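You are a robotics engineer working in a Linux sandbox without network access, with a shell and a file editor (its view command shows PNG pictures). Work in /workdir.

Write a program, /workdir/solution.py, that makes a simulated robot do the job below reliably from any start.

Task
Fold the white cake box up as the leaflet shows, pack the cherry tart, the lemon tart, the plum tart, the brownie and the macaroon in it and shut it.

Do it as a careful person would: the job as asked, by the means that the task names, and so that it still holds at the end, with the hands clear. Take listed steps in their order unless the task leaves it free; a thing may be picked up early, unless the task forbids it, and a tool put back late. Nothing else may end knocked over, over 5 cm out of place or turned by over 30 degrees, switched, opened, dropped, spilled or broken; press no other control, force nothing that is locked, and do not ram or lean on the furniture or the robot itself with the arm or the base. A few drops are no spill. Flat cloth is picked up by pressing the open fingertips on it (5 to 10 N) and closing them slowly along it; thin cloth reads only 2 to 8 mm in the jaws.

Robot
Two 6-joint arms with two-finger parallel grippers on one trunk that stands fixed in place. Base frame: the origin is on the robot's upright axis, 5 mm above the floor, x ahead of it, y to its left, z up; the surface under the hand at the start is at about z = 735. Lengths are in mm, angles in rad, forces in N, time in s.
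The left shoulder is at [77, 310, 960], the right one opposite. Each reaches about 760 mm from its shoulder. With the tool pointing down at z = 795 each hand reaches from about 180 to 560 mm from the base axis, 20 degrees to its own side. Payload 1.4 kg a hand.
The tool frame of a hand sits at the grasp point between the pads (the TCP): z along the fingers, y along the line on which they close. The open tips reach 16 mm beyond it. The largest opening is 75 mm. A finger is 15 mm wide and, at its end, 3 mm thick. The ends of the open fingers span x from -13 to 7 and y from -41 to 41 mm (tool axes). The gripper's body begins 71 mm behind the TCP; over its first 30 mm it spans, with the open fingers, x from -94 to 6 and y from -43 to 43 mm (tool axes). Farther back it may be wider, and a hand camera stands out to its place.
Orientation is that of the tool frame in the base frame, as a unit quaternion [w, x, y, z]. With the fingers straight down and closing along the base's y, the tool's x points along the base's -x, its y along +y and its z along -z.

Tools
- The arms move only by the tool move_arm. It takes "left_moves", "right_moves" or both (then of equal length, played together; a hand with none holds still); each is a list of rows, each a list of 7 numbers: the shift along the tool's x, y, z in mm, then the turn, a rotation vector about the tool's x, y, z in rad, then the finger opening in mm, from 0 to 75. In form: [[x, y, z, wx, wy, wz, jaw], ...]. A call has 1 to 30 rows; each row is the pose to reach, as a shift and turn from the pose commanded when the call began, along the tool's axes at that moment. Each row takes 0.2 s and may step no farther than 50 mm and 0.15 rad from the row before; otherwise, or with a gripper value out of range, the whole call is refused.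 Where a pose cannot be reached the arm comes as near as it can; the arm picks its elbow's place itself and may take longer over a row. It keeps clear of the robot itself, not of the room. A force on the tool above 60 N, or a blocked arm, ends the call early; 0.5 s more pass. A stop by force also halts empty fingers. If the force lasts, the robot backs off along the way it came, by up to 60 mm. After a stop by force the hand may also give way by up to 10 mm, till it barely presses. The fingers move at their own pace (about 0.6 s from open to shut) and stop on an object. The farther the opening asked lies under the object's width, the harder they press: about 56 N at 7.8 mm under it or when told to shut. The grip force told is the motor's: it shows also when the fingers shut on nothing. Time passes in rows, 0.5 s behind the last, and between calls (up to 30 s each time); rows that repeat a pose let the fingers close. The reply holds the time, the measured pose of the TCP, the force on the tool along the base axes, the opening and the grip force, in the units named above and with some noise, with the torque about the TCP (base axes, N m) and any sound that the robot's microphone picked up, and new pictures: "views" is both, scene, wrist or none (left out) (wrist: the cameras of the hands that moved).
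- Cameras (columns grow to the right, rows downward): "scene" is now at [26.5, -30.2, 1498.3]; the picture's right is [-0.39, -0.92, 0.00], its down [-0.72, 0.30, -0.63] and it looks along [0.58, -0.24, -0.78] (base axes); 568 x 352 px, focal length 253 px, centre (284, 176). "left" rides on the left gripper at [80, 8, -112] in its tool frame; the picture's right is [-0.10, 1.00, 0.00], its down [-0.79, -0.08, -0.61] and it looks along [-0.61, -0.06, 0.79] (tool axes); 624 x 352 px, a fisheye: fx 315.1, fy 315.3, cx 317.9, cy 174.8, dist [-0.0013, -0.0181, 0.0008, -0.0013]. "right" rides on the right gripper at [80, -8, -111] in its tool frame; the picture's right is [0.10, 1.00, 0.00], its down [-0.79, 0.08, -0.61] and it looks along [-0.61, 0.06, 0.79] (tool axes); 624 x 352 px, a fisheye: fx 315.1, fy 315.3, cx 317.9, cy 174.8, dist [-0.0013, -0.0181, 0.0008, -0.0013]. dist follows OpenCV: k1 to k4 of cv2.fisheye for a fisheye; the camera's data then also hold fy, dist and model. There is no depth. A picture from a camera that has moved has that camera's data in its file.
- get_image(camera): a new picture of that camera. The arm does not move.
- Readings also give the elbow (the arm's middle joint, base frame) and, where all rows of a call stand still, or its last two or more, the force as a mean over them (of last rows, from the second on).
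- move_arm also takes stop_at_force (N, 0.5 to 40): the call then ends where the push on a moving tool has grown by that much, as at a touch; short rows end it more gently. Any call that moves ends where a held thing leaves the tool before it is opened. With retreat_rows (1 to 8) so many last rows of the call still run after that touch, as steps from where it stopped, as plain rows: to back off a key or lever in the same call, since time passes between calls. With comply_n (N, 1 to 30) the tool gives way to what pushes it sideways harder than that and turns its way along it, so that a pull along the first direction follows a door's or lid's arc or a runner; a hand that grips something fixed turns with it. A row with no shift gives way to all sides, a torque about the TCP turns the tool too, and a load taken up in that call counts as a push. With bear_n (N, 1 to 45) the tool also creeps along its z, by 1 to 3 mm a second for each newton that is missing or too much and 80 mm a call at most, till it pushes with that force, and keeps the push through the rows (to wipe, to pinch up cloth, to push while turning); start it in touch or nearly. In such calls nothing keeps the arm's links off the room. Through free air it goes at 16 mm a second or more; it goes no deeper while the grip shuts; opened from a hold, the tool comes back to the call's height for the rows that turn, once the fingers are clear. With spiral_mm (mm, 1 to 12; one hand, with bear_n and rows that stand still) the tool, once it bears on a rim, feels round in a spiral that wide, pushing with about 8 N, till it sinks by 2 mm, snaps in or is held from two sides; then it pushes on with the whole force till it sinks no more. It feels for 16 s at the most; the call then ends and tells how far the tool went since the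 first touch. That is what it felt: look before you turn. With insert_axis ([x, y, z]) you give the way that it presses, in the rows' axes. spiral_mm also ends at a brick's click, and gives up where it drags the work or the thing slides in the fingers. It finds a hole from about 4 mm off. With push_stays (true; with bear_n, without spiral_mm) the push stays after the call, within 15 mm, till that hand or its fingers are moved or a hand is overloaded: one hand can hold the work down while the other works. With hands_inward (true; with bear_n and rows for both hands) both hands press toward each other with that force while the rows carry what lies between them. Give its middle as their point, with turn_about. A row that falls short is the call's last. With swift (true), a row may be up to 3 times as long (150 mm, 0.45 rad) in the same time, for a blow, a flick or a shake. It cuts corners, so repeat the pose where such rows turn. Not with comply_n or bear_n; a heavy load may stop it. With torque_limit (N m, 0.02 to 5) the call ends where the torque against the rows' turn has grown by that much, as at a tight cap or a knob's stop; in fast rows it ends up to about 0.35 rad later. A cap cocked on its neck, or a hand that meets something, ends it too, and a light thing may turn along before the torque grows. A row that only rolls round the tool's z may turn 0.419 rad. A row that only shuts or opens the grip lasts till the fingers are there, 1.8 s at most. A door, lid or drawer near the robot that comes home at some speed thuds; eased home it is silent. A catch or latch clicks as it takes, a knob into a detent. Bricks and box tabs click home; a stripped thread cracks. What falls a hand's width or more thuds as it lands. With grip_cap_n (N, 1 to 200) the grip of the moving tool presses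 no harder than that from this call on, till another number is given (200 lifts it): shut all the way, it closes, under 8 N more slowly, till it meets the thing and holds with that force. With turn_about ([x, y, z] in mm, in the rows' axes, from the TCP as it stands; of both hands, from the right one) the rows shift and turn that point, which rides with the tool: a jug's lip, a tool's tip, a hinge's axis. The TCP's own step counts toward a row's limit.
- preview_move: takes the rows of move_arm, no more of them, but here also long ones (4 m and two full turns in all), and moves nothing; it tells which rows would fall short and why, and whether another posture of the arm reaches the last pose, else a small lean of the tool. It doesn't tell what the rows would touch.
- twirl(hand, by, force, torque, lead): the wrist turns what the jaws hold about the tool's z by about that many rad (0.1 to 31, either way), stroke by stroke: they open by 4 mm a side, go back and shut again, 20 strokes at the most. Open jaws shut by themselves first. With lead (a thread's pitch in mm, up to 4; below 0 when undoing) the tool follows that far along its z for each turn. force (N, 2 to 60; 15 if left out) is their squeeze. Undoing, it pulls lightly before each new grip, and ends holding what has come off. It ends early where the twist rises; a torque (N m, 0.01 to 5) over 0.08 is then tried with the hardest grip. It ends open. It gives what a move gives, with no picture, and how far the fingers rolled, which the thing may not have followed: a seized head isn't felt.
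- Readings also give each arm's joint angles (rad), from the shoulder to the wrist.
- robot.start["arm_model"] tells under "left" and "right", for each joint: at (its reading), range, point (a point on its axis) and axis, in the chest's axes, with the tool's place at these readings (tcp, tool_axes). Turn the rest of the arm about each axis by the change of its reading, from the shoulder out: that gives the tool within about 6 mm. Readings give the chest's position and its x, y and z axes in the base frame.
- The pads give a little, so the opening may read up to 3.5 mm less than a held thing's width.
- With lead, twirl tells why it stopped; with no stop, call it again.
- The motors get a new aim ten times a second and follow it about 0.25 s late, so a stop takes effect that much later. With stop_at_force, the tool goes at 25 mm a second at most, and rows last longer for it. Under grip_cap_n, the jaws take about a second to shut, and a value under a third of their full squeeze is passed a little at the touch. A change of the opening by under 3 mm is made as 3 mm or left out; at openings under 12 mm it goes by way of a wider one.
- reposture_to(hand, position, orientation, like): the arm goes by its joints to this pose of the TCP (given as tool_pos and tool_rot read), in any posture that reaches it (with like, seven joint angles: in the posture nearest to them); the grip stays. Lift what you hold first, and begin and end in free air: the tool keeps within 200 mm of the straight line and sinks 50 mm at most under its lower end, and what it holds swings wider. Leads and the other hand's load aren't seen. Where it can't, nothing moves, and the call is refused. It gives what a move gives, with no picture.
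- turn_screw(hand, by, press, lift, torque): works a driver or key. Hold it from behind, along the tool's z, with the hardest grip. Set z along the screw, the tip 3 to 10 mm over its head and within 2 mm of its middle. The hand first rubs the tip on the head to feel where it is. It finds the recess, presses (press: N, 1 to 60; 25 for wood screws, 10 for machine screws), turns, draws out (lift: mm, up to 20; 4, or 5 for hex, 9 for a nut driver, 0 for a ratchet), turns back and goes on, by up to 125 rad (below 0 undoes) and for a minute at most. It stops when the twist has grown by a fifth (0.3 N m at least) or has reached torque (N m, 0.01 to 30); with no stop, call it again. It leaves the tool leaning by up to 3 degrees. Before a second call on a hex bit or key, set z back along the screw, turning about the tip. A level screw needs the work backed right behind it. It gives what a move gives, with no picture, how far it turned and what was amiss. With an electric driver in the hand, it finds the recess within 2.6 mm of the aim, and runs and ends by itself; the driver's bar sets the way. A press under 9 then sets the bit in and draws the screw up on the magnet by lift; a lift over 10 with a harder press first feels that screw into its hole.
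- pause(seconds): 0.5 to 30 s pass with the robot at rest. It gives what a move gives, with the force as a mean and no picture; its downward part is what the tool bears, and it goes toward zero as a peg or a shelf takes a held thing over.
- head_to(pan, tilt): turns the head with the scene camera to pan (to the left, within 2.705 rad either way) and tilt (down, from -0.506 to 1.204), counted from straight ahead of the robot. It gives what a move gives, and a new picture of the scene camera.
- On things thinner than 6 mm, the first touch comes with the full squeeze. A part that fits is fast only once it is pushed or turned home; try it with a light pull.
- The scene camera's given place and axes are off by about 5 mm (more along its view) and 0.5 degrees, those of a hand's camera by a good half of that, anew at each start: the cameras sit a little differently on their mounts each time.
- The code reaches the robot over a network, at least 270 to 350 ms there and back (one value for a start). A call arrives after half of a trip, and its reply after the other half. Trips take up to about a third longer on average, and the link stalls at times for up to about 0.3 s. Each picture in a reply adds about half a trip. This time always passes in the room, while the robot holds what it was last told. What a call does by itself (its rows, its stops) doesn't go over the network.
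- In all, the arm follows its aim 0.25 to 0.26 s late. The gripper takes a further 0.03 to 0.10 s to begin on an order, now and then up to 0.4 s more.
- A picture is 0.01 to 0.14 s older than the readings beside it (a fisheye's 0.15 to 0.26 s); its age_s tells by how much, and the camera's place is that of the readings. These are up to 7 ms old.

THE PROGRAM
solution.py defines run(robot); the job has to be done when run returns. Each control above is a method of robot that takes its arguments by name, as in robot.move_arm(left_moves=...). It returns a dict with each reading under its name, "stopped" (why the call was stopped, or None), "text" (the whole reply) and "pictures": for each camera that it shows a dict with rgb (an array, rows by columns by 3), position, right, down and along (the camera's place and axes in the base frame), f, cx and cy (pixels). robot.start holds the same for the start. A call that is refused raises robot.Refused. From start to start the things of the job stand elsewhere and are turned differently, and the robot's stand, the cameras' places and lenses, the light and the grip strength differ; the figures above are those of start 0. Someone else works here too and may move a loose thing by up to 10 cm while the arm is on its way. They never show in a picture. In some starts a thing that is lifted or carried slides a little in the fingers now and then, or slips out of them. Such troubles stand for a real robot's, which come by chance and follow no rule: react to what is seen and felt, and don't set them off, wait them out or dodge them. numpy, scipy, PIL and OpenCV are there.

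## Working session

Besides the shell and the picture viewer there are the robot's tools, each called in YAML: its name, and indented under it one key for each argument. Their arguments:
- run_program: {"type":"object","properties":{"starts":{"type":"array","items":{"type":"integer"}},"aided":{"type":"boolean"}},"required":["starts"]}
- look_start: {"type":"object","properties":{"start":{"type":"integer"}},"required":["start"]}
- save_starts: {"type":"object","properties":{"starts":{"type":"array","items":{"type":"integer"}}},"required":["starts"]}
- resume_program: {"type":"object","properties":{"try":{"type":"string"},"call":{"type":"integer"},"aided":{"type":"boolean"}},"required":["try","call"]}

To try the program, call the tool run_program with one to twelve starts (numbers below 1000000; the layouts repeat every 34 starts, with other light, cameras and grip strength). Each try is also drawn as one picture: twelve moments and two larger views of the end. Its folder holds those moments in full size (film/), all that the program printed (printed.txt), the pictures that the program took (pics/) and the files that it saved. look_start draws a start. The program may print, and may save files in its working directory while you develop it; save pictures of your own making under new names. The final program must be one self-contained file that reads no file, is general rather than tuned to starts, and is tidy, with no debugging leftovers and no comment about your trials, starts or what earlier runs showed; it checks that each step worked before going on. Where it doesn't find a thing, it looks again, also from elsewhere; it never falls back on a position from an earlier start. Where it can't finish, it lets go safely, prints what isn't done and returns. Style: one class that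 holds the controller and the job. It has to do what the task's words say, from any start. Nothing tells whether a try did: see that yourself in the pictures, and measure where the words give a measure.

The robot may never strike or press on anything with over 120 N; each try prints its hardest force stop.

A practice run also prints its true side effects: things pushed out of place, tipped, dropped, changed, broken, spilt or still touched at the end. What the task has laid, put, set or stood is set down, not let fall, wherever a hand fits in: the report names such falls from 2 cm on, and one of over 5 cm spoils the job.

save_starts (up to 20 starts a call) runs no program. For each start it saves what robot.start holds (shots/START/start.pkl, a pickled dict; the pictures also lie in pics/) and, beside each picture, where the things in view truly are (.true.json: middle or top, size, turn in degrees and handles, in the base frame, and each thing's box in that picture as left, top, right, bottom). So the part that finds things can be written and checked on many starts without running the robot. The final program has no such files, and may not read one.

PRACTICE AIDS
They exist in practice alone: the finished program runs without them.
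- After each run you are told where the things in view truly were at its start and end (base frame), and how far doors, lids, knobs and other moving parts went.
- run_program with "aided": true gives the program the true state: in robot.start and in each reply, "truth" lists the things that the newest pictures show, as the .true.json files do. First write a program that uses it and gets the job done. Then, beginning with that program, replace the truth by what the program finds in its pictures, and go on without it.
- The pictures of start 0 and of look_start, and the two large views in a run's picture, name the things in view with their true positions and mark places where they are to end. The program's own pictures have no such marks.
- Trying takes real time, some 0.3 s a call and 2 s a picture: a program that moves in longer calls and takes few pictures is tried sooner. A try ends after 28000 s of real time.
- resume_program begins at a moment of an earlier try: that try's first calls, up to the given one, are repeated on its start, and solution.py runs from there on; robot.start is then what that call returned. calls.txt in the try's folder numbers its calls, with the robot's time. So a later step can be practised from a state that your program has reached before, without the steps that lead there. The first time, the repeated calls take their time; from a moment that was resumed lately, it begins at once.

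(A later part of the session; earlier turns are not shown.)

View /tmp/a.png

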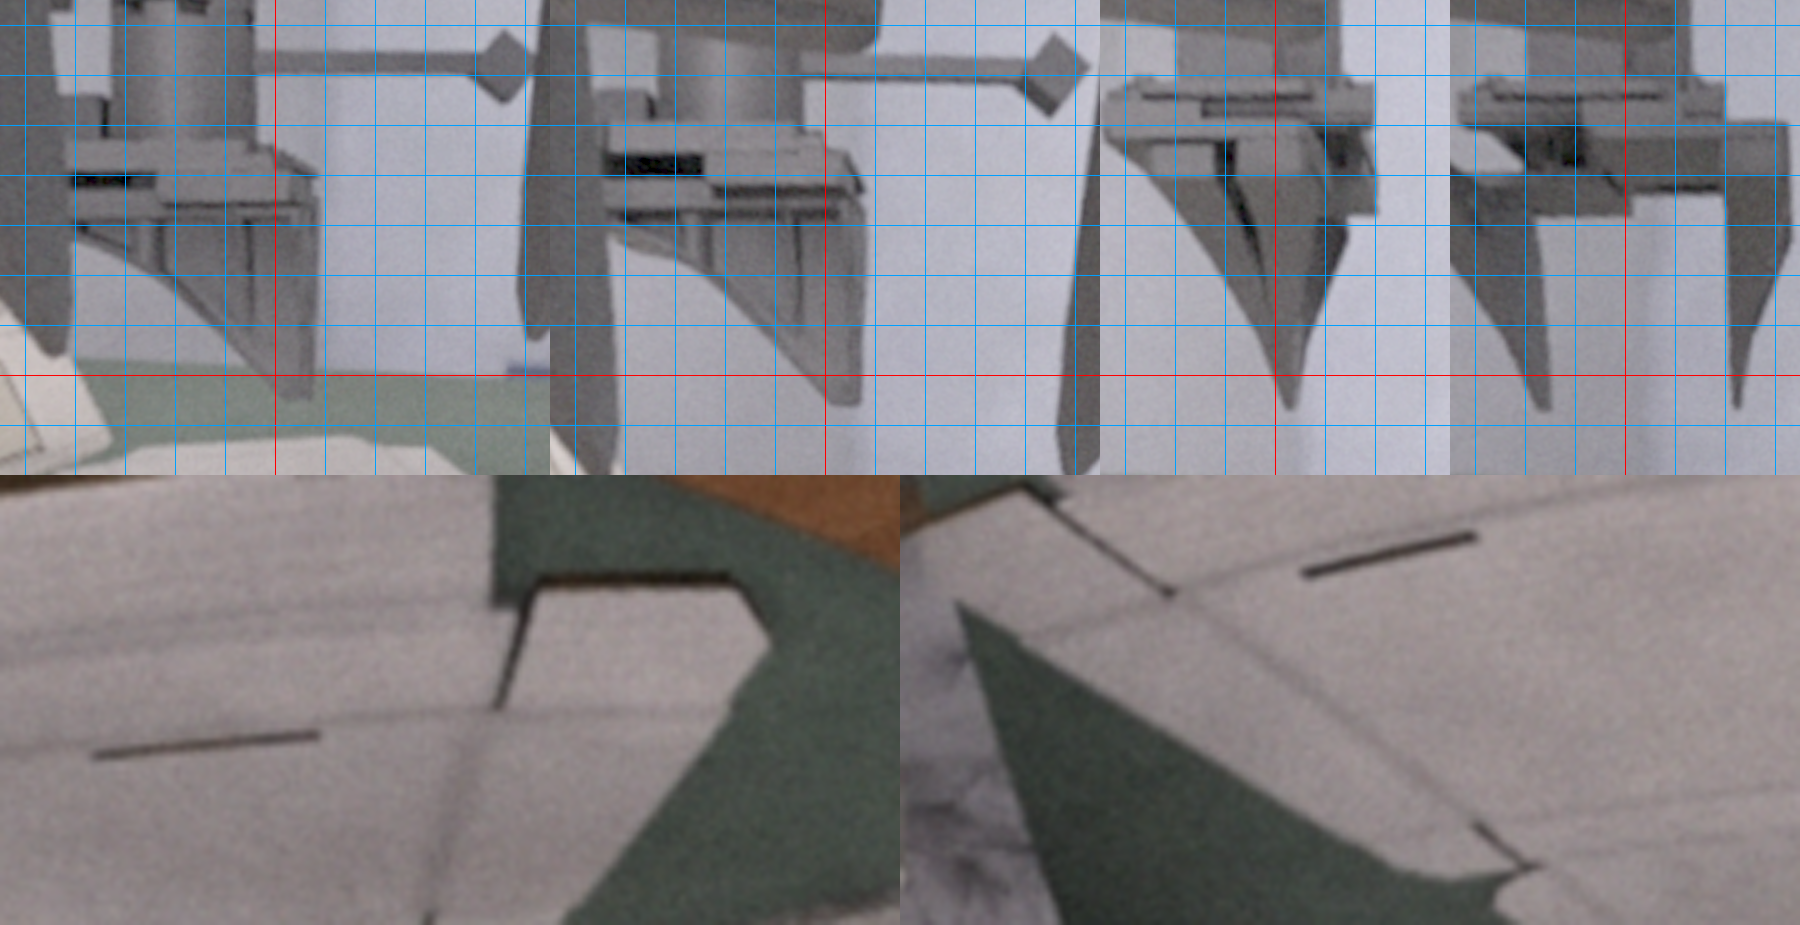

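```bash
cd /workdir; cat > dev/vis.py <<'E'
import numpy as np, cv2
from scipy.spatial.transform import Rotation as Rot
def rotv(w): return cv2.Rodrigues(np.asarray(w,float))[0]
def logr(R): return Rot.from_matrix(R).as_rotvec()
def T(R=np.eye(3),p=(0,0,0)):
    M=np.eye(4); M[:3,:3]=R; M[:3,3]=p; return M
def inv(M): return T(M[:3,:3].T,-M[:3,:3].T@M[:3,3])
def app(M,P): return np.asarray(P,float)@M[:3,:3].T+M[:3,3]
def campose(c): 
    return T(Rot.from_matrix(np.array([c['right'],c['down'],c['along']]).T).as_matrix(),c['position'])
def project(c,P):
    x,y,z=P[...,0],P[...,1],P[...,2]
    if c.get('model')=='fisheye':
        r=np.hypot(x,y)+1e-9; th=np.arctan2(r,z); k=c['dist']; t2=np.minimum(th,1.4)**2
        s=th*(1+t2*(k[0]+t2*(k[1]+t2*(k[2]+t2*k[3]))))/r
        return np.stack([c['cx']+c['f']*s*x,c['cy']+c['fy']*s*y],-1)
    z=np.maximum(z,1.)
    return np.stack([c['cx']+c['f']*x/z,c['cy']+c['f']*y/z],-1)
def unproject(c,uv):
    uv=np.asarray(uv,float); x=(uv[...,0]-c['cx'])/c['f']; y=(uv[...,1]-c['cy'])/c.get('fy',c['f'])
    if c.get('model')=='fisheye':
        r=np.hypot(x,y)+1e-9; th=r.copy(); k=c['dist']
        for _ in range(6):
            t2=th*th; th=r/(1+t2*(k[0]+t2*(k[1]+t2*(k[2]+t2*k[3]))))
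        return np.stack([np.sin(th)*x/r,np.sin(th)*y/r,np.cos(th)],-1)
    d=np.stack([x,y,np.ones_like(x)],-1); return d/np.linalg.norm(d,axis=-1,keepdims=True)
def sym(h): return h+[(-u,v) for u,v in h[::-1]]
# name: parent, hinge point, outward direction, outline
PAN={'base':(None,None,None,sym([(96.5,-86.5),(96.5,86.5)])),
 'front':('base',(0,-86.5),(0,-1),sym([(98,-127.7),(98,-86.5)])),
 'top':('front',(0,-127.7),(0,-1),sym([(93,-134.5),(93,-127.7)])),
 'inner':('top',(0,-134.5),(0,-1),sym([(36,-172.5),(36,-175),(72,-175),(72,-172.5),(92,-172.5),(93,-134.5)])),
 'back':('base',(0,86.5),(0,1),sym([(98,86.5),(98,127.5)])),
 'lid':('back',(0,127.5),(0,1),sym([(92,127.5),(92,290.5)])),
 'flap':('lid',(0,290.5),(0,1),sym([(87,290.5),(76,323.5)]))}
for n,s in (('R',1),('L',-1)):
    m=lambda pts:[(s*u,v) for u,v in pts][::s]
    PAN['side'+n]=('base',(s*96.5,0),(s,0),m([(96.5,-83.2),(137.5,-83.2),(137.5,83.2),(96.5,83.2)]))
    PAN['fear'+n]=('side'+n,(s*117,-83.2),(0,-1),m([(99.5,-134.5),(125,-134.5),(136,-117),(136,-83.2),(99.5,-83.2)]))
    PAN['bear'+n]=('side'+n,(s*117,83.2),(0,1),m([(99.5,83.2),(136,83.2),(136,112),(125,130),(99.5,130)]))
    PAN['wing'+n]=('lid',(s*92,209),(s,0),m([(92,131),(102,135),(111,145),(118,156),(124,170),(124,272),(92,285)]))
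NAMES=list(PAN)
SLOTS=[[(s*36,-77.5),(s*72,-77.5),(s*72,-81.5),(s*36,-81.5)][::s] for s in(1,-1)]
def frames(ang):
    F={'base':np.eye(4)}
    for n,(par,h,o,_) in PAN.items():
        if par is None: continue
        h=np.array([*h,1.5]); R=rotv(np.cross([*o,0],[0,0,1.])*np.radians(ang.get(n,0.)))
        F[n]=F[par]@T(R,h-R@h)
    return F
def inside(poly,P,margin=0.):
    a=np.array(poly,float); b=np.roll(a,-1,0); x,y=P[:,0,None],P[:,1,None]
    with np.errstate(divide='ignore',invalid='ignore'):
        c=((a[:,1]>y)!=(b[:,1]>y))&(x<(b[:,0]-a[:,0])*(y-a[:,1])/(b[:,1]-a[:,1])+a[:,0])
    return c.sum(1)%2==1
def samples(step=4.):
    out=[];eid=0;names=[]
    for i,n in enumerate(NAMES):
        for poly in [PAN[n][3]]+(SLOTS if n=='base' else []):
            a=np.array(poly,float)
            for p,q in zip(a,np.roll(a,-1,0)):
                L=np.linalg.norm(q-p); d=(q-p)/L; nr=np.array([d[1],-d[0]]); k=int(L/step+.5)
                if L<3.5: continue
                P=p+np.outer((np.arange(k)+.5)/k,q-p)
                free=~np.any([inside(PAN[m][3],P+.5*nr) for m in NAMES if m!=n],0)
                if poly is PAN[n][3] and n=='base': free[:]=False
                names.append((n,tuple(p),tuple(q)))
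                out+=[(i,*x,*nr,eid) for x in P[free]]; eid+=1
    return np.array(out),names
S,EN=samples()
def visible_edges(cam,ang):
    """Points on the rims of the faces seen from cam (box frame): panel index, point, outward normal, tangent, edge id."""
    F=frames(ang); M=np.array([F[n] for n in NAMES]); idx=S[:,0].astype(int)
    loc=np.array([app(inv(m),cam) for m in M])
    z=np.where(loc[idx,2]>1.5,3.,0.)
    P=np.einsum('nij,nj->ni',M[idx,:3,:3],np.c_[S[:,1:3],z])+M[idx,:3,3]
    N=np.einsum('nij,nj->ni',M[idx,:3,:2],S[:,3:5]); D=np.cross(M[idx,:3,2],N)
    ok=np.abs(loc[idx,2]-1.5)>0.08*np.linalg.norm(P-cam,axis=1)
    for i,n in enumerate(NAMES):
        Q=app(inv(M[i]),P); c=loc[i]; t=(c[2]-1.5)/(c[2]-Q[:,2]+1e-9)
        cand=np.flatnonzero((t>0)&(t<.99)&(idx!=i)&ok)
        if len(cand): ok[cand[inside(PAN[n][3],(c+t[cand,None]*(Q[cand]-c))[:,:2])]]=False
    return idx[ok],P[ok],N[ok],D[ok],S[ok,5].astype(int),F
FINGER=np.array([[6.5,0,16],[6.5,2.5,16],[-5.5,0,16],[-5.5,2.5,16],[7,0,-66],[7,25,-66],[7,25,-50],[7,8,-12],[-56,0,-36],[-56,20,-40],[-94,0,-55],[-94,25,-55]],float)
def hand_parts(jaw):
    box=lambda a,b:np.array([[x,y,z] for x in(a[0],b[0]) for y in(a[1],b[1]) for z in(a[2],b[2])],float)
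    return [(FINGER+[0,jaw/2,0])*[1,s,1] for s in(1,-1)]+[box((-94,-max(43,jaw/2+25),-100),(7,max(43,jaw/2+25),-62))]
def hull_mask(c,Mc,parts,grow=5):
    m=np.zeros(c['rgb'].shape[:2],np.uint8)
    for P in parts:
        P=app(Mc,P); w=np.linspace(0,1,4)[:,None,None,None]
        P=(P[:,None]*w+P[None]*(1-w)).reshape(-1,3); P=P[P[:,2]>5]
        if len(P)>2: cv2.fillConvexPoly(m,cv2.convexHull(np.clip(project(c,P),-3000,3000).astype(np.int32)),1)
    return cv2.dilate(m,np.ones((2*grow+1,)*2,np.uint8))>0
def feat(c):
    g=c['rgb'].astype(np.float32); g=0.5*g.min(2)+0.5*g.mean(2)
    return np.log(cv2.GaussianBlur(g,(0,0),.7)+60)
def sample(img,uv): return cv2.remap(img,uv[...,0].astype(np.float32),uv[...,1].astype(np.float32),cv2.INTER_LINEAR,borderMode=cv2.BORDER_REPLICATE)
def fit(c,M0,ang,free=(),mask=None,sig=(10,0.05),radii=(24,16,10,6,4,3,3),sig_ang=20,f=None):
    """M0: camera pose in the box frame."""
    f=feat(c) if f is None else f; H,W=f.shape; M=M0.copy(); ang0=dict(ang); ang=dict(ang)
    if mask is None: mask=np.zeros((H,W),bool)
    for rad in radii:
        idx,P,N,D,eid,F=visible_edges(M[:3,3],ang); Mi=inv(M); pr=lambda X:project(c,app(Mi,X))
        uv=pr(P); d=pr(P+D)-uv; n=np.c_[d[:,1],-d[:,0]]; dl=np.linalg.norm(n,axis=1); n/=dl[:,None]+1e-9
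        n*=np.sign(((pr(P+N)-uv)*n).sum(1))[:,None]
        ok=(uv[:,0]>3)&(uv[:,0]<W-4)&(uv[:,1]>3)&(uv[:,1]<H-4)&(app(Mi,P)[:,2]>.5*np.linalg.norm(P-M[:3,3],axis=1))
        ok[ok]=~mask[uv[ok,1].astype(int),uv[ok,0].astype(int)]
        idx,P,N,uv,n,eid,dl=idx[ok],P[ok],N[ok],uv[ok],n[ok],eid[ok],dl[ok]
        if len(P)<8: return M,ang,dict(n=0,frac=0,rms=9)
        o=np.arange(-rad-2,rad+3.); pts=uv[:,None]+o[None,:,None]*n[:,None]; t=np.c_[-n[:,1],n[:,0]][:,None]
        prof=(sample(f,pts)+sample(f,pts+1.5*t)+sample(f,pts-1.5*t))/3
        g=prof[:,:-2]-prof[:,2:]; g[sample(mask.astype(np.float32),pts)[:,1:-1]>0]=0
        peak=(g[:,1:-1]>=g[:,:-2])&(g[:,1:-1]>g[:,2:])
        sc=np.where(peak,np.minimum(g[:,1:-1],.2)*(1-.5*(o[2:-2]/rad)**2),0); k=sc.argmax(1); r_=np.arange(len(k))
        a,b,e=g[r_,k],g[r_,k+1],g[r_,k+2]; res=o[2:-2][k]+np.clip(.5*(a-e)/(a-2*b+e-1e-9),-.5,.5)
        w0=np.clip((b-.04)/.08,0,1)*(sc.max(1)>0)*np.clip(dl*4/3,0,1)
        G=np.stack([((pr(P+.1*e_)-uv)*n).sum(1)*10 for e_ in np.eye(3)],1)
        J=[-G,-np.cross(P-M[:3,3],G)]
        for nm in free:
            _,h,od,_=PAN[nm]; ax=F[nm][:3,:3]@np.cross([*od,0],[0,0,1.]); h=app(F[nm],[*h,1.5])
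            J.append(((np.cross(ax,P-h)*G).sum(1)*np.isin(idx,DESC[nm])*np.pi/180)[:,None])
        J=np.hstack(J); x0=np.r_[M[:3,3]-M0[:3,3],logr(M[:3,:3]@M0[:3,:3].T),[ang.get(k_,0)-ang0.get(k_,0) for k_ in free]]
        pri=1/np.r_[np.broadcast_to(sig[0],3),np.broadcast_to(sig[1],3),[sig_ang]*len(free)]**2
        x=np.zeros(J.shape[1])
        for s in (rad,rad/2,rad/3,rad/4,rad/4):
            w=w0/(1+((res-J@x)/s)**2)**2/max(2.,rad/2)**2
            A=J.T@(J*w[:,None])+np.diag(pri); x=np.linalg.solve(A,J.T@(w*res)-pri*x0)
        M=T(rotv(x[3:6])@M[:3,:3],M[:3,3]+x[:3])
        for k_,v in zip(free,x[6:]): ang[k_]=ang.get(k_,0)+v
    res=res-J@x; good=(w0>.2)&(np.abs(res)<1.5)
    return M,ang,dict(n=int(good.sum()),frac=good.mean(),rms=np.sqrt(np.mean(res[good]**2)) if good.any() else 9,res=res,eid=eid,good=good,w=w0,uv=uv,nn=n,idx=idx,scale=(G*N).sum(1),cov=np.linalg.inv(A))
def _desc(n): return [NAMES.index(n)]+[i for m in NAMES if PAN[m][0]==n for i in _desc(m)]
DESC={n:_desc(n) for n in NAMES}
def draw(c,M,ang,info=None,mask=None,k=2):
    im=cv2.resize(c['rgb'],None,fx=k,fy=k,interpolation=cv2.INTER_CUBIC)
    if mask is not None:
        cs,_=cv2.findContours(cv2.resize(mask.astype(np.uint8),None,fx=k,fy=k),cv2.RETR_LIST,cv2.CHAIN_APPROX_NONE); cv2.drawContours(im,cs,-1,(0,0,255),1)
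    if info is None or 'uv' not in info:
        uv=project(c,app(inv(M),visible_edges(M[:3,3],ang)[1])); good=np.ones(len(uv),bool)
    else: uv,good=info['uv'],info['good']
    for p,g in zip(uv,good): cv2.circle(im,tuple(int(v) for v in np.clip((p+.5)*k-.5+.5,-999,9999)),1,(0,255,0) if g else (255,0,0),-1)
    return im
E
cat > dev/an2.py <<'E'
import sys; sys.path.insert(0,'dev')
from base0 import *
import vis; from vis import *
np.set_printoptions(precision=1,suppress=True,linewidth=200)
B=T(rz(-158),[365.3,-82.8,745.2])
ims=[];acc={};mos=[];wts=[];data=[]
for run in ('004','005'):
    L=pickle.load(open(f'runs/{run}_start2/log.pkl','rb'))
    for i,e in enumerate(L):
        r=e[1]
        if 'right' not in r.get('pictures',{}) or (run=='004' and 0<i<11): continue
        c=r['pictures']['right']; C=campose(c); Tt=T(quat(r['right_tool_rot']),r['right_tool_pos'])
        mask=hull_mask(c,inv(C)@Tt,hand_parts(r['right_gripper_width']))
        M,ang,info=fit(c,inv(B)@C,{},mask=mask)
        Ct=B@M; Tn=Ct@inv(C)@Tt
        print(run,i,info['n'],round(info['frac'],2),round(info['rms'],2),'tcp err',Tn[:3,3]-Tt[:3,3],np.degrees(logr(Tn[:3,:3]@Tt[:3,:3].T)),np.array(r['right_joint angles'])*57.3)
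        ims.append(draw(c,M,ang,info,mask,1))
        if info['frac']<.5: continue
        ok=(info['w']>.3)&(np.abs(info['res'])<3)&(info['scale']>.9)
        for a,b in zip(info['eid'][ok],(info['res']/info['scale'])[ok]): acc.setdefault(a,[]).append(b)
        X,Y=np.meshgrid(np.arange(-185,335,.3),np.arange(-145,145,.3)); P=np.stack([Y,X,0*X+3],-1)
        uv=project(c,app(inv(M),P)); d=np.linalg.norm(P-M[:3,3],axis=-1)
        w=(sample((~mask).astype(np.float32),uv)>.99)*(uv[...,0]>5)*(uv[...,0]<615)*(uv[...,1]>2)*(uv[...,1]<348)*(M[2,3]/d**2*200)**6
        mos.append((sample(c['rgb'],uv)*w[...,None]).astype(np.float32)); wts.append(w.astype(np.float32))
        if len(mos)>1: mos=[mos[0]+mos[1]]; wts=[wts[0]+wts[1]]
if '-e' in sys.argv:
  for a in sorted(acc): print(EN[a][0],np.array(EN[a][1:]).ravel(),len(acc[a]),np.median(acc[a]).round(2))
m=(mos[0]/(wts[0][...,None]+1e-12)).astype(np.uint8)
for n in NAMES: cv2.polylines(m,[np.array([[(v+185)/.3,(u+145)/.3] for u,v in PAN[n][3]]).round().astype(np.int32)],True,(255,0,0),1)
Image.fromarray(m).save('/tmp/b.png')
ims=ims[::3][:9]; Image.fromarray(np.vstack([np.hstack(ims[i:i+3]) for i in (0,3,6)])).save('/tmp/a.png')
E
rm -f /tmp/[ab].png; time python3 dev/an2.py
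```

```text
004 0 364 0.98 0.49 tcp err [ -0.5 -10.2  -3.8] [-0.3  1.2  2.4] [48.  24.6  0.  78.9 76.2 89.6 47.8]
004 11 203 0.91 0.5 tcp err [  6.  -10.   -2.8] [0.8 1.3 1.6] [44.4 53.2  0.  59.1 83.8 79.1 20.7]
004 12 219 0.95 0.55 tcp err [ 6.4 -8.4 -4.1] [0.3 1.5 1.5] [48.4 36.8  0.  86.8 73.2 78.1 23.9]
004 13 255 0.9 0.51 tcp err [ 3.9 -6.1 -0.1] [1.3 1.4 1.7] [30.3 45.   0.  76.2 77.2 82.9  6.9]
004 14 174 0.92 0.42 tcp err [ 4.9 -3.4  0.6] [0.5 1.8 1.5] [ 32.7  23.3   0.  108.4  67.6  82.7   8.8]
004 15 277 0.93 0.47 tcp err [ 3.2 -3.7  1.1] [1.9 1.2 1.6] [13.9 49.6  0.  70.5 79.3 88.4 -8.7]
004 16 216 0.97 0.59 tcp err [ 1.9 -0.6  1.1] [2.1 0.6 1.5] [  8.3  22.7   0.  111.5  66.8  90.4 -14. ]
004 17 334 0.95 0.6 tcp err [ 4.  -0.9  2.7] [2.3 0.8 1.8] [ -0.7  46.    0.   76.8  76.3  93.4 -22.5]
004 18 223 0.99 0.46 tcp err [ 2.7 -0.6  5.9] [2.2 0.2 1.6] [ -8.9  31.1   0.  100.8  68.   96.2 -30.2]
004 19 378 0.96 0.56 tcp err [ 4.7 -9.1 -2.6] [0.8 1.  1.9] [44.  40.9  0.  63.4 87.2 81.  20.3]
004 20 299 0.91 0.49 tcp err [ 3.2 -3.4 -0.3] [1.3 1.4 1.9] [23.1 32.6  0.  81.  81.8 85.3  0.5]
004 21 378 0.93 0.55 tcp err [ 3.5 -0.6  2.5] [2.  0.8 1.9] [  0.1  38.9   0.   72.1  83.6  91.2 -21.7]
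004 22 446 0.95 0.51 tcp err [2.4 2.6 1.9] [ 2.8 -0.4  2.5] [-25.3  14.    0.   90.2  87.3  95.1  -8.8]
005 0 364 0.98 0.49 tcp err [ -0.5 -10.2  -3.8] [-0.3  1.2  2.4] [48.  24.6  0.  78.9 76.2 89.6 47.8]
005 3 260 0.97 0.47 tcp err [ 0.8 -7.5 -0.4] [0.6 1.4 2.3] [26.1 37.6  0.  83.5 58.7 89.9  4.2]
005 4 258 0.98 0.47 tcp err [ 0.2 -7.7 -0.4] [0.6 1.3 2.2] [26.1 37.6  0.  83.5 58.6 89.9  4.2]
005 5 268 0.96 0.49 tcp err [ 0.4 -7.6 -0.5] [0.6 1.4 2.3] [26.1 37.6  0.  83.5 58.6 89.9  4.2]
005 6 272 0.94 0.49 tcp err [ 0.4 -7.5 -0.4] [0.6 1.4 2.3] [26.1 37.6  0.  83.5 58.6 89.9  4.2]
005 7 282 0.93 0.49 tcp err [ 0.7 -7.4 -0.4] [0.6 1.4 2.3] [26.1 37.8  0.  83.2 58.7 89.9  4.2]
005 21 100 0.82 0.41 tcp err [ 4.8 -3.7 -2.1] [-0.8  2.1  2.6] [ 38.6  29.4   0.  125.3   2.5 123.5 -52.7]
005 30 202 0.95 0.47 tcp err [-2.9 -4.9 -3.1] [-1.1  1.7  2.1] [ 22.6  32.5   0.   98.3  28.3 101.2  20.4]
005 39 229 0.97 0.52 tcp err [ 4.9 -6.2 -3.1] [-0.6  1.4  2.5] [ 27.2  34.8   0.   91.9  34.3  91.8 -35.9]
005 48 143 0.99 0.54 tcp err [-4.  -1.8  0.3] [-0.6  2.7  1.5] [ 19.   37.2   0.   88.5  45.  116.6  13.6]
005 57 158 0.99 0.53 tcp err [  5.6 -11.3  -4.2] [0.7 0.9 2. ] [32.2 72.8  0.  32.2 76.1 68.3  9. ]
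005 66 169 0.95 0.54 tcp err [ 8.5 -6.  -5.9] [-3.5  0.9  2. ] [ 69.2  32.6   0.  114.4  12.9 123.7 -62.8]
005 75 174 0.98 0.46 tcp err [-3.3 -2.7 -0.9] [-1.4  2.2  1.8] [ 19.5  21.5   0.  119.3  11.9 110.1  -0.2]
005 84 239 0.89 0.56 tcp err [-1.3 -2.6 -1. ] [-1.1  0.3  1.7] [  9.6  17.1   0.  126.9   1.4  72.8 -39.4]
005 93 313 0.97 0.49 tcp err [ 0.4 -6.5 -1.6] [0.4 0.3 2.2] [ 11.3  17.3   0.  123.9  24.6  74.  -15.4]
005 102 238 0.92 0.54 tcp err [ 3.  -6.3 -2.4] [ 1.2 -0.1  1.8] [ 15.9  35.4   0.   89.9  52.6  64.6 -19.6]
005 111 278 0.96 0.47 tcp err [ 3.3 -7.2 -4.2] [-0.8  0.4  2.5] [ 28.9  11.4   0.  129.   10.8  79.6 -31. ]
005 120 245 0.91 0.65 tcp err [ 3.7 -6.2 -2. ] [0.5 0.7 2.5] [ 25.9  39.    0.   85.3  52.3  74.5 -21.2]
005 129 285 0.96 0.58 tcp err [ -1.5 -10.2  -2. ] [0.3 1.  2.3] [ 30.9  27.6   0.  104.8  42.5  82.4  45.3]
005 138 236 0.95 0.62 tcp err [ 2.9 -1.9 -0.4] [0.4 1.4 2.5] [ 22.8  41.2   0.   88.8  42.9  91.5 -60.1]
real	0m7.887s
user	0m7.601s
sys	0m0.616s
```

View /tmp/b.png

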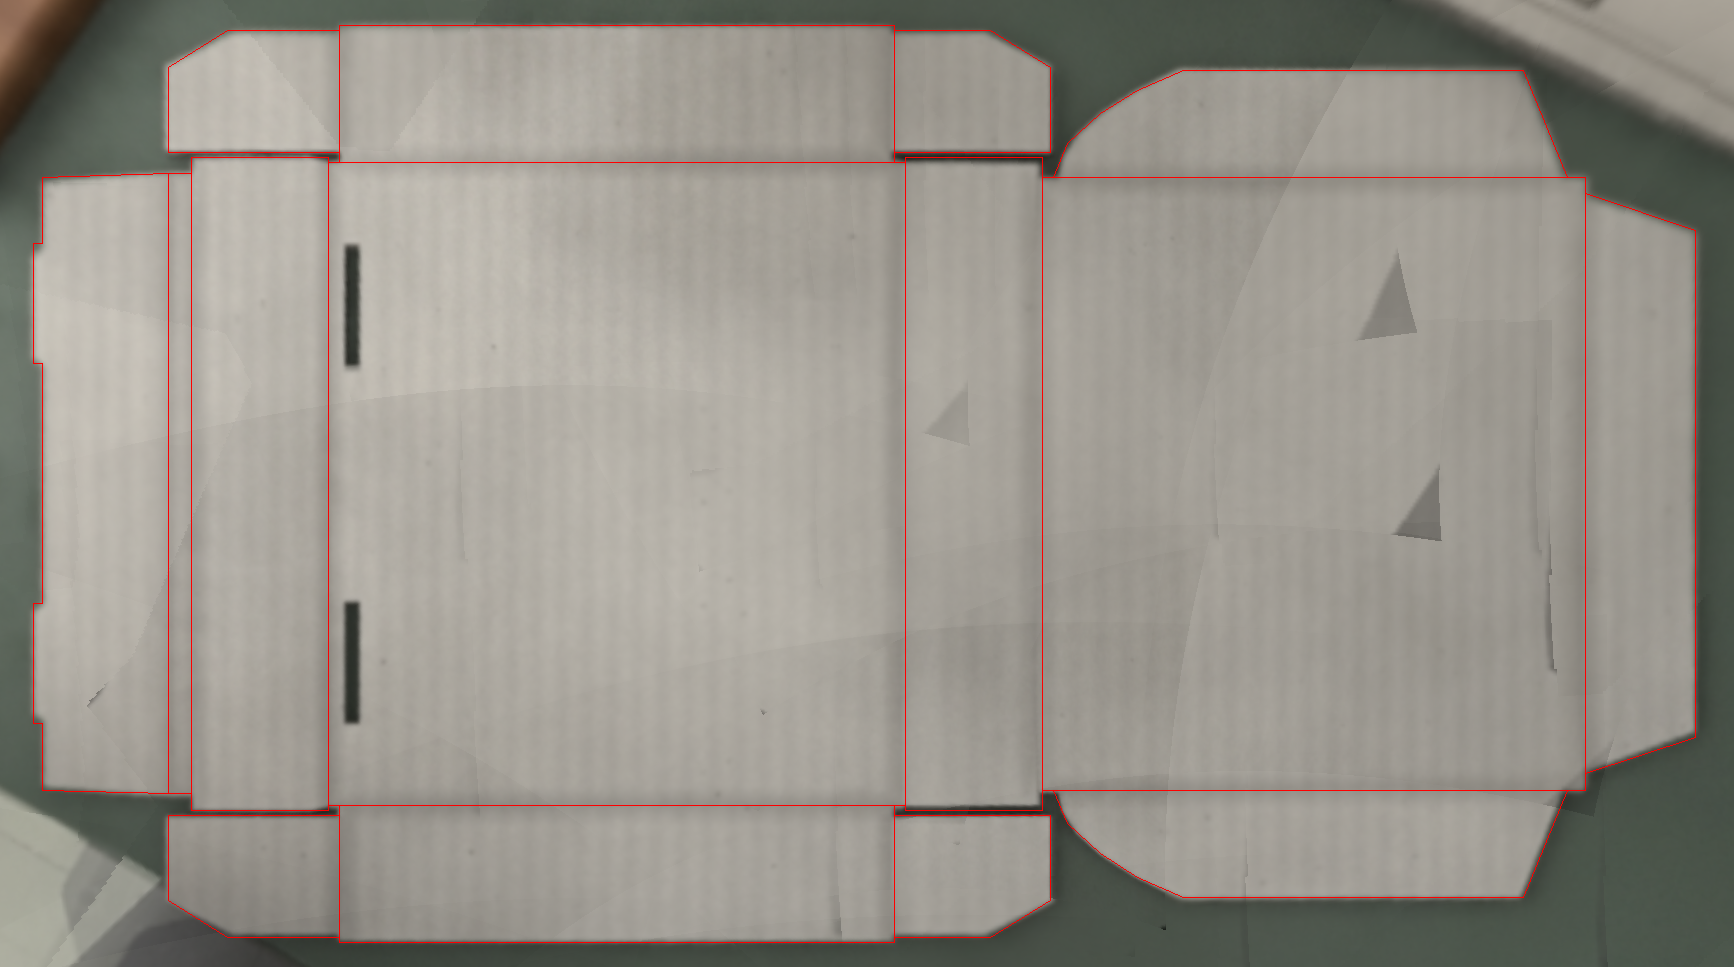

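```bash
cd /workdir; sed -i "s/sym(\[(98,86.5),(98,127.5)\])/sym([(96.5,86.5),(96.5,127.5)])/" dev/vis.py; python3 dev/an2.py -e | grep -v 'tcp err' | awk '{printf "%s | ", $0; if(NR%2==0) print ""}' | tr -s ' '
```

```text
base [ 36. -77.5 72. -77.5] 115 0.09 | base [ 72. -77.5 72. -81.5] 20 0.63 | 
base [ 72. -81.5 36. -81.5] 114 0.09 | base [ 36. -81.5 36. -77.5] 16 -0.74 | 
base [-36. -81.5 -72. -81.5] 49 0.06 | base [-72. -81.5 -72. -77.5] 11 1.21 | 
base [-72. -77.5 -36. -77.5] 64 0.02 | base [-36. -77.5 -36. -81.5] 11 -1.16 | 
front [ 98. -127.7 98. -86.5] 133 -0.47 | front [ -98. -86.5 -98. -127.7] 29 -0.24 | 
front [ -98. -127.7 98. -127.7] 9 -0.04 | top [ 93. -134.5 93. -127.7] 31 0.77 | 
top [ -93. -127.7 -93. -134.5] 4 0.72 | inner [ 36. -175. 72. -175.] 27 0.27 | 
inner [ 72. -172.5 92. -172.5] 20 -0.24 | inner [ 92. -172.5 93. -134.5] 133 -0.15 | 
inner [ -93. -134.5 -92. -172.5] 20 -0.25 | inner [ -92. -172.5 -72. -172.5] 7 0.18 | 
inner [ -72. -175. -36. -175.] 12 0.2 | inner [ -36. -172.5 36. -172.5] 30 0.02 | 
back [ 96.5 86.5 96.5 127.5] 124 -0.0 | back [ 96.5 127.5 -96.5 127.5] 23 -0.11 | 
back [-96.5 127.5 -96.5 86.5] 100 -0.21 | lid [ 92. 127.5 92. 290.5] 20 0.61 | 
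lid [ 92. 290.5 -92. 290.5] 5 0.01 | lid [-92. 290.5 -92. 127.5] 10 0.06 | 
flap [ 87. 290.5 76. 323.5] 45 -0.78 | flap [ 76. 323.5 -76. 323.5] 32 0.01 | 
sideR [ 96.5 -83.2 137.5 -83.2] 7 0.8 | sideR [137.5 -83.2 137.5 83.2] 347 -0.03 | 
sideR [137.5 83.2 96.5 83.2] 9 -0.03 | fearR [ 99.5 -134.5 125. -134.5] 25 0.83 | 
fearR [ 125. -134.5 136. -117. ] 17 -0.29 | fearR [ 136. -117. 136. -83.2] 54 -0.59 | 
fearR [ 99.5 -83.2 99.5 -134.5] 169 -0.45 | bearR [136. 83.2 136. 112. ] 57 -0.58 | 
bearR [136. 112. 125. 130.] 46 -0.19 | bearR [125. 130. 99.5 130. ] 58 0.92 | 
bearR [ 99.5 130. 99.5 83.2] 145 0.06 | wingR [ 92. 131. 102. 135.] 29 -1.0 | 
wingR [102. 135. 111. 145.] 33 -0.15 | wingR [111. 145. 118. 156.] 33 0.06 | 
wingR [118. 156. 124. 170.] 41 0.61 | wingR [124. 170. 124. 272.] 207 0.7 | 
wingR [124. 272. 92. 285.] 42 -0.84 | sideL [ -96.5 83.2 -137.5 83.2] 10 0.17 | 
sideL [-137.5 83.2 -137.5 -83.2] 60 -0.01 | sideL [-137.5 -83.2 -96.5 -83.2] 4 -0.03 | 
fearL [-136. -83.2 -136. -117. ] 2 -0.81 | fearL [-136. -117. -125. -134.5] 5 -0.07 | 
fearL [-125. -134.5 -99.5 -134.5] 14 1.25 | fearL [ -99.5 -134.5 -99.5 -83.2] 36 -0.34 | 
bearL [ -99.5 130. -125. 130. ] 82 0.7 | bearL [-125. 130. -136. 112.] 29 -0.15 | 
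bearL [-136. 112. -136. 83.2] 28 -0.63 | bearL [-99.5 83.2 -99.5 130. ] 118 0.21 | 
wingL [ -92. 285. -124. 272.] 4 -0.74 | wingL [-124. 272. -124. 170.] 29 1.11 | 
wingL [-124. 170. -118. 156.] 41 0.53 | wingL [-118. 156. -111. 145.] 33 0.01 | 
wingL [-111. 145. -102. 135.] 36 -0.24 | wingL [-102. 135. -92. 131.] 36 -0.82 | 
```

```bash
cd /workdir; python3 - <<'E'
import re
s=open('dev/vis.py').read()
s=s.replace("sym([(98,-127.7),(98,-86.5)])","sym([(97.7,-127.7),(97.7,-86.5)])").replace("sym([(93,-134.5),(93,-127.7)])","sym([(93.7,-134.5),(93.7,-127.7)])")
s=s.replace("[(36,-172.5),(36,-175),(72,-175),(72,-172.5),(92,-172.5),(93,-134.5)]","[(37.5,-172.5),(37.5,-175.2),(72,-175.2),(72,-172.5),(91.7,-172.5),(93,-134.5)]")
s=s.replace("[(87,290.5),(76,323.5)]","[(86.2,290.5),(75.2,323.5)]")
s=s.replace("[(99.5,-134.5),(125,-134.5),(136,-117),(136,-83.2),(99.5,-83.2)]","[(99.8,-135.3),(124.3,-135.3),(135.4,-117.5),(135.4,-83.2),(99.8,-83.2)]")
s=s.replace("[(99.5,83.2),(136,83.2),(136,112),(125,130),(99.5,130)]","[(99.5,83.2),(135.4,83.2),(135.4,112.7),(124.3,130.8),(99.5,130.8)]")
s=s.replace("[(92,131),(102,135),(111,145),(118,156),(124,170),(124,272),(92,285)]","[(92,132),(102,135.8),(111,145.2),(118.3,155.8),(124.8,170),(124.8,271),(92,284)]")
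s=s.replace("(s*36,-77.5),(s*72,-77.5),(s*72,-81.5),(s*36,-81.5)","(s*36.5,-77.6),(s*72.8,-77.6),(s*72.8,-81.4),(s*36.5,-81.4)")
open('dev/vis.py','w').write(s)
E
cat > dev/an3.py <<'E'
import sys; sys.path.insert(0,'dev')
from base0 import *
from vis import *
from scipy.optimize import least_squares
np.set_printoptions(precision=2,suppress=True,linewidth=200)
B=T(rz(-158),[365.3,-82.8,745.2]); data=[]
for run in ('003','004','005'):
    L=pickle.load(open(f'runs/{run}_start2/log.pkl','rb')); K=Kin(L[0][1]['arm_model']['right'])
    for i,e in enumerate(L):
        r=e[1]
        if 'right' not in r.get('pictures',{}) or (run=='004' and i<11) or (run=='005' and i in(0,4,5,6,7)): continue
        c=r['pictures']['right']; C=campose(c); Tt=T(quat(r['right_tool_rot']),r['right_tool_pos'])
        mask=hull_mask(c,inv(C)@Tt,hand_parts(r['right_gripper_width']))
        M,ang,info=fit(c,inv(B)@C,{},mask=mask)
        if info['frac']<.7 or info['n']<90: continue
        q=np.delete(r['right_joint angles'],2); data.append((q,Tt,inv(Tt)@C,M,info['cov']))
print(len(data),data[0][2].round(3))
def grav(q):
    p,R,P,A=K.fk(q,True)
    ms=[((P[1]+P[2])/2,1.47,1),((P[2]+P[3])/2,.98,2),(P[3],.47,3),(P[4],.4,4),(p+R@[-44,0,-90],.75,5)]
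    return np.array([sum(np.cross(c-P[j],[0,0,-9.81e-3*m])@A[j] for c,m,l in ms if l>=j) for j in range(6)])
G=[grav(d[0]) for d in data]; print('grav',np.mean(G,0),np.std(G,0))
def res(x,mode,raw=False):
    out=[]
    for (q,Tt,X,M,cov),g in zip(data,G):
        dq=x[:6]*.02
        if mode>0: dq=dq+x[18:24]*g*np.array([.002,.002,.002,.01,.01,.01])
        if mode>1: dq=dq+x[24:30]*np.tanh(g/.03)*.005
        p0,R0=K.fk(q); p,R=K.fk(q+dq); Tn=T(R@R0.T@Tt[:3,:3],Tt[:3,3]+p-p0)
        C=Tn@X@T(rotv(x[9:12]*.005),x[6:9]*2)
        Bn=B@T(rotv([0,0,x[15]*.005]),x[12:15]*.5)
        Tm=Bn@M@inv(C)@Tn
        out.append(np.r_[Tm[:3,3]-Tn[:3,3],logr(Tm[:3,:3]@Tn[:3,:3].T)*57.3])
    out=np.array(out)
    return out if raw else np.r_[(out/[.7,.7,.7,.25,.25,.25]).ravel(),x]
for mode in (0,1,2):
    s=least_squares(res,np.zeros(30),args=(mode,),loss='soft_l1',max_nfev=15); r=res(s.x,mode,True)
    print(mode,'rms',r.std(0),'dq deg',s.x[:6]*.02*57.3,'cam',s.x[6:9]*2,s.x[9:12]*.29,'\n',s.x[18:24],s.x[24:])
E
time python3 dev/an3.py
```

```text
31 [[   0.1    -0.79   -0.61   79.55]
 [   0.99    0.08    0.06   -6.2 ]
 [  -0.     -0.61    0.79 -110.6 ]
 [   0.      0.      0.      1.  ]]
grav [0.   9.57 4.89 0.14 0.01 0.  ] [0.   1.72 0.37 0.39 0.13 0.  ]
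0 rms [1.06 1.68 2.18 0.36 0.35 0.22] dq deg [-0.52 -0.25  1.42  0.39 -0.97 -2.69] cam [-3.26 -0.26 -2.93] [-0.49  0.01  0.03] 
 [0. 0. 0. 0. 0. 0.] [0. 0. 0. 0. 0. 0.]
1 rms [0.86 1.44 2.08 0.4  0.24 0.23] dq deg [-0.62 -1.81  1.33  0.49 -1.09 -2.68] cam [-3.04 -1.27 -1.08] [-0.32 -0.02  0.  ] 
 [-0.    0.91  0.49  1.09  2.39  0.  ] [0. 0. 0. 0. 0. 0.]
2 rms [0.83 1.46 2.1  0.38 0.23 0.23] dq deg [-0.61 -1.63  1.24  0.46 -1.12 -2.69] cam [-3.09 -1.17 -1.18] [-0.24 -0.    0.01] 
 [-0.    0.84  0.43  0.83  0.54  0.  ] [-0.   -0.21  0.19  0.27  0.74  0.02]
real	0m9.830s
user	0m9.714s
sys	0m0.145s
```

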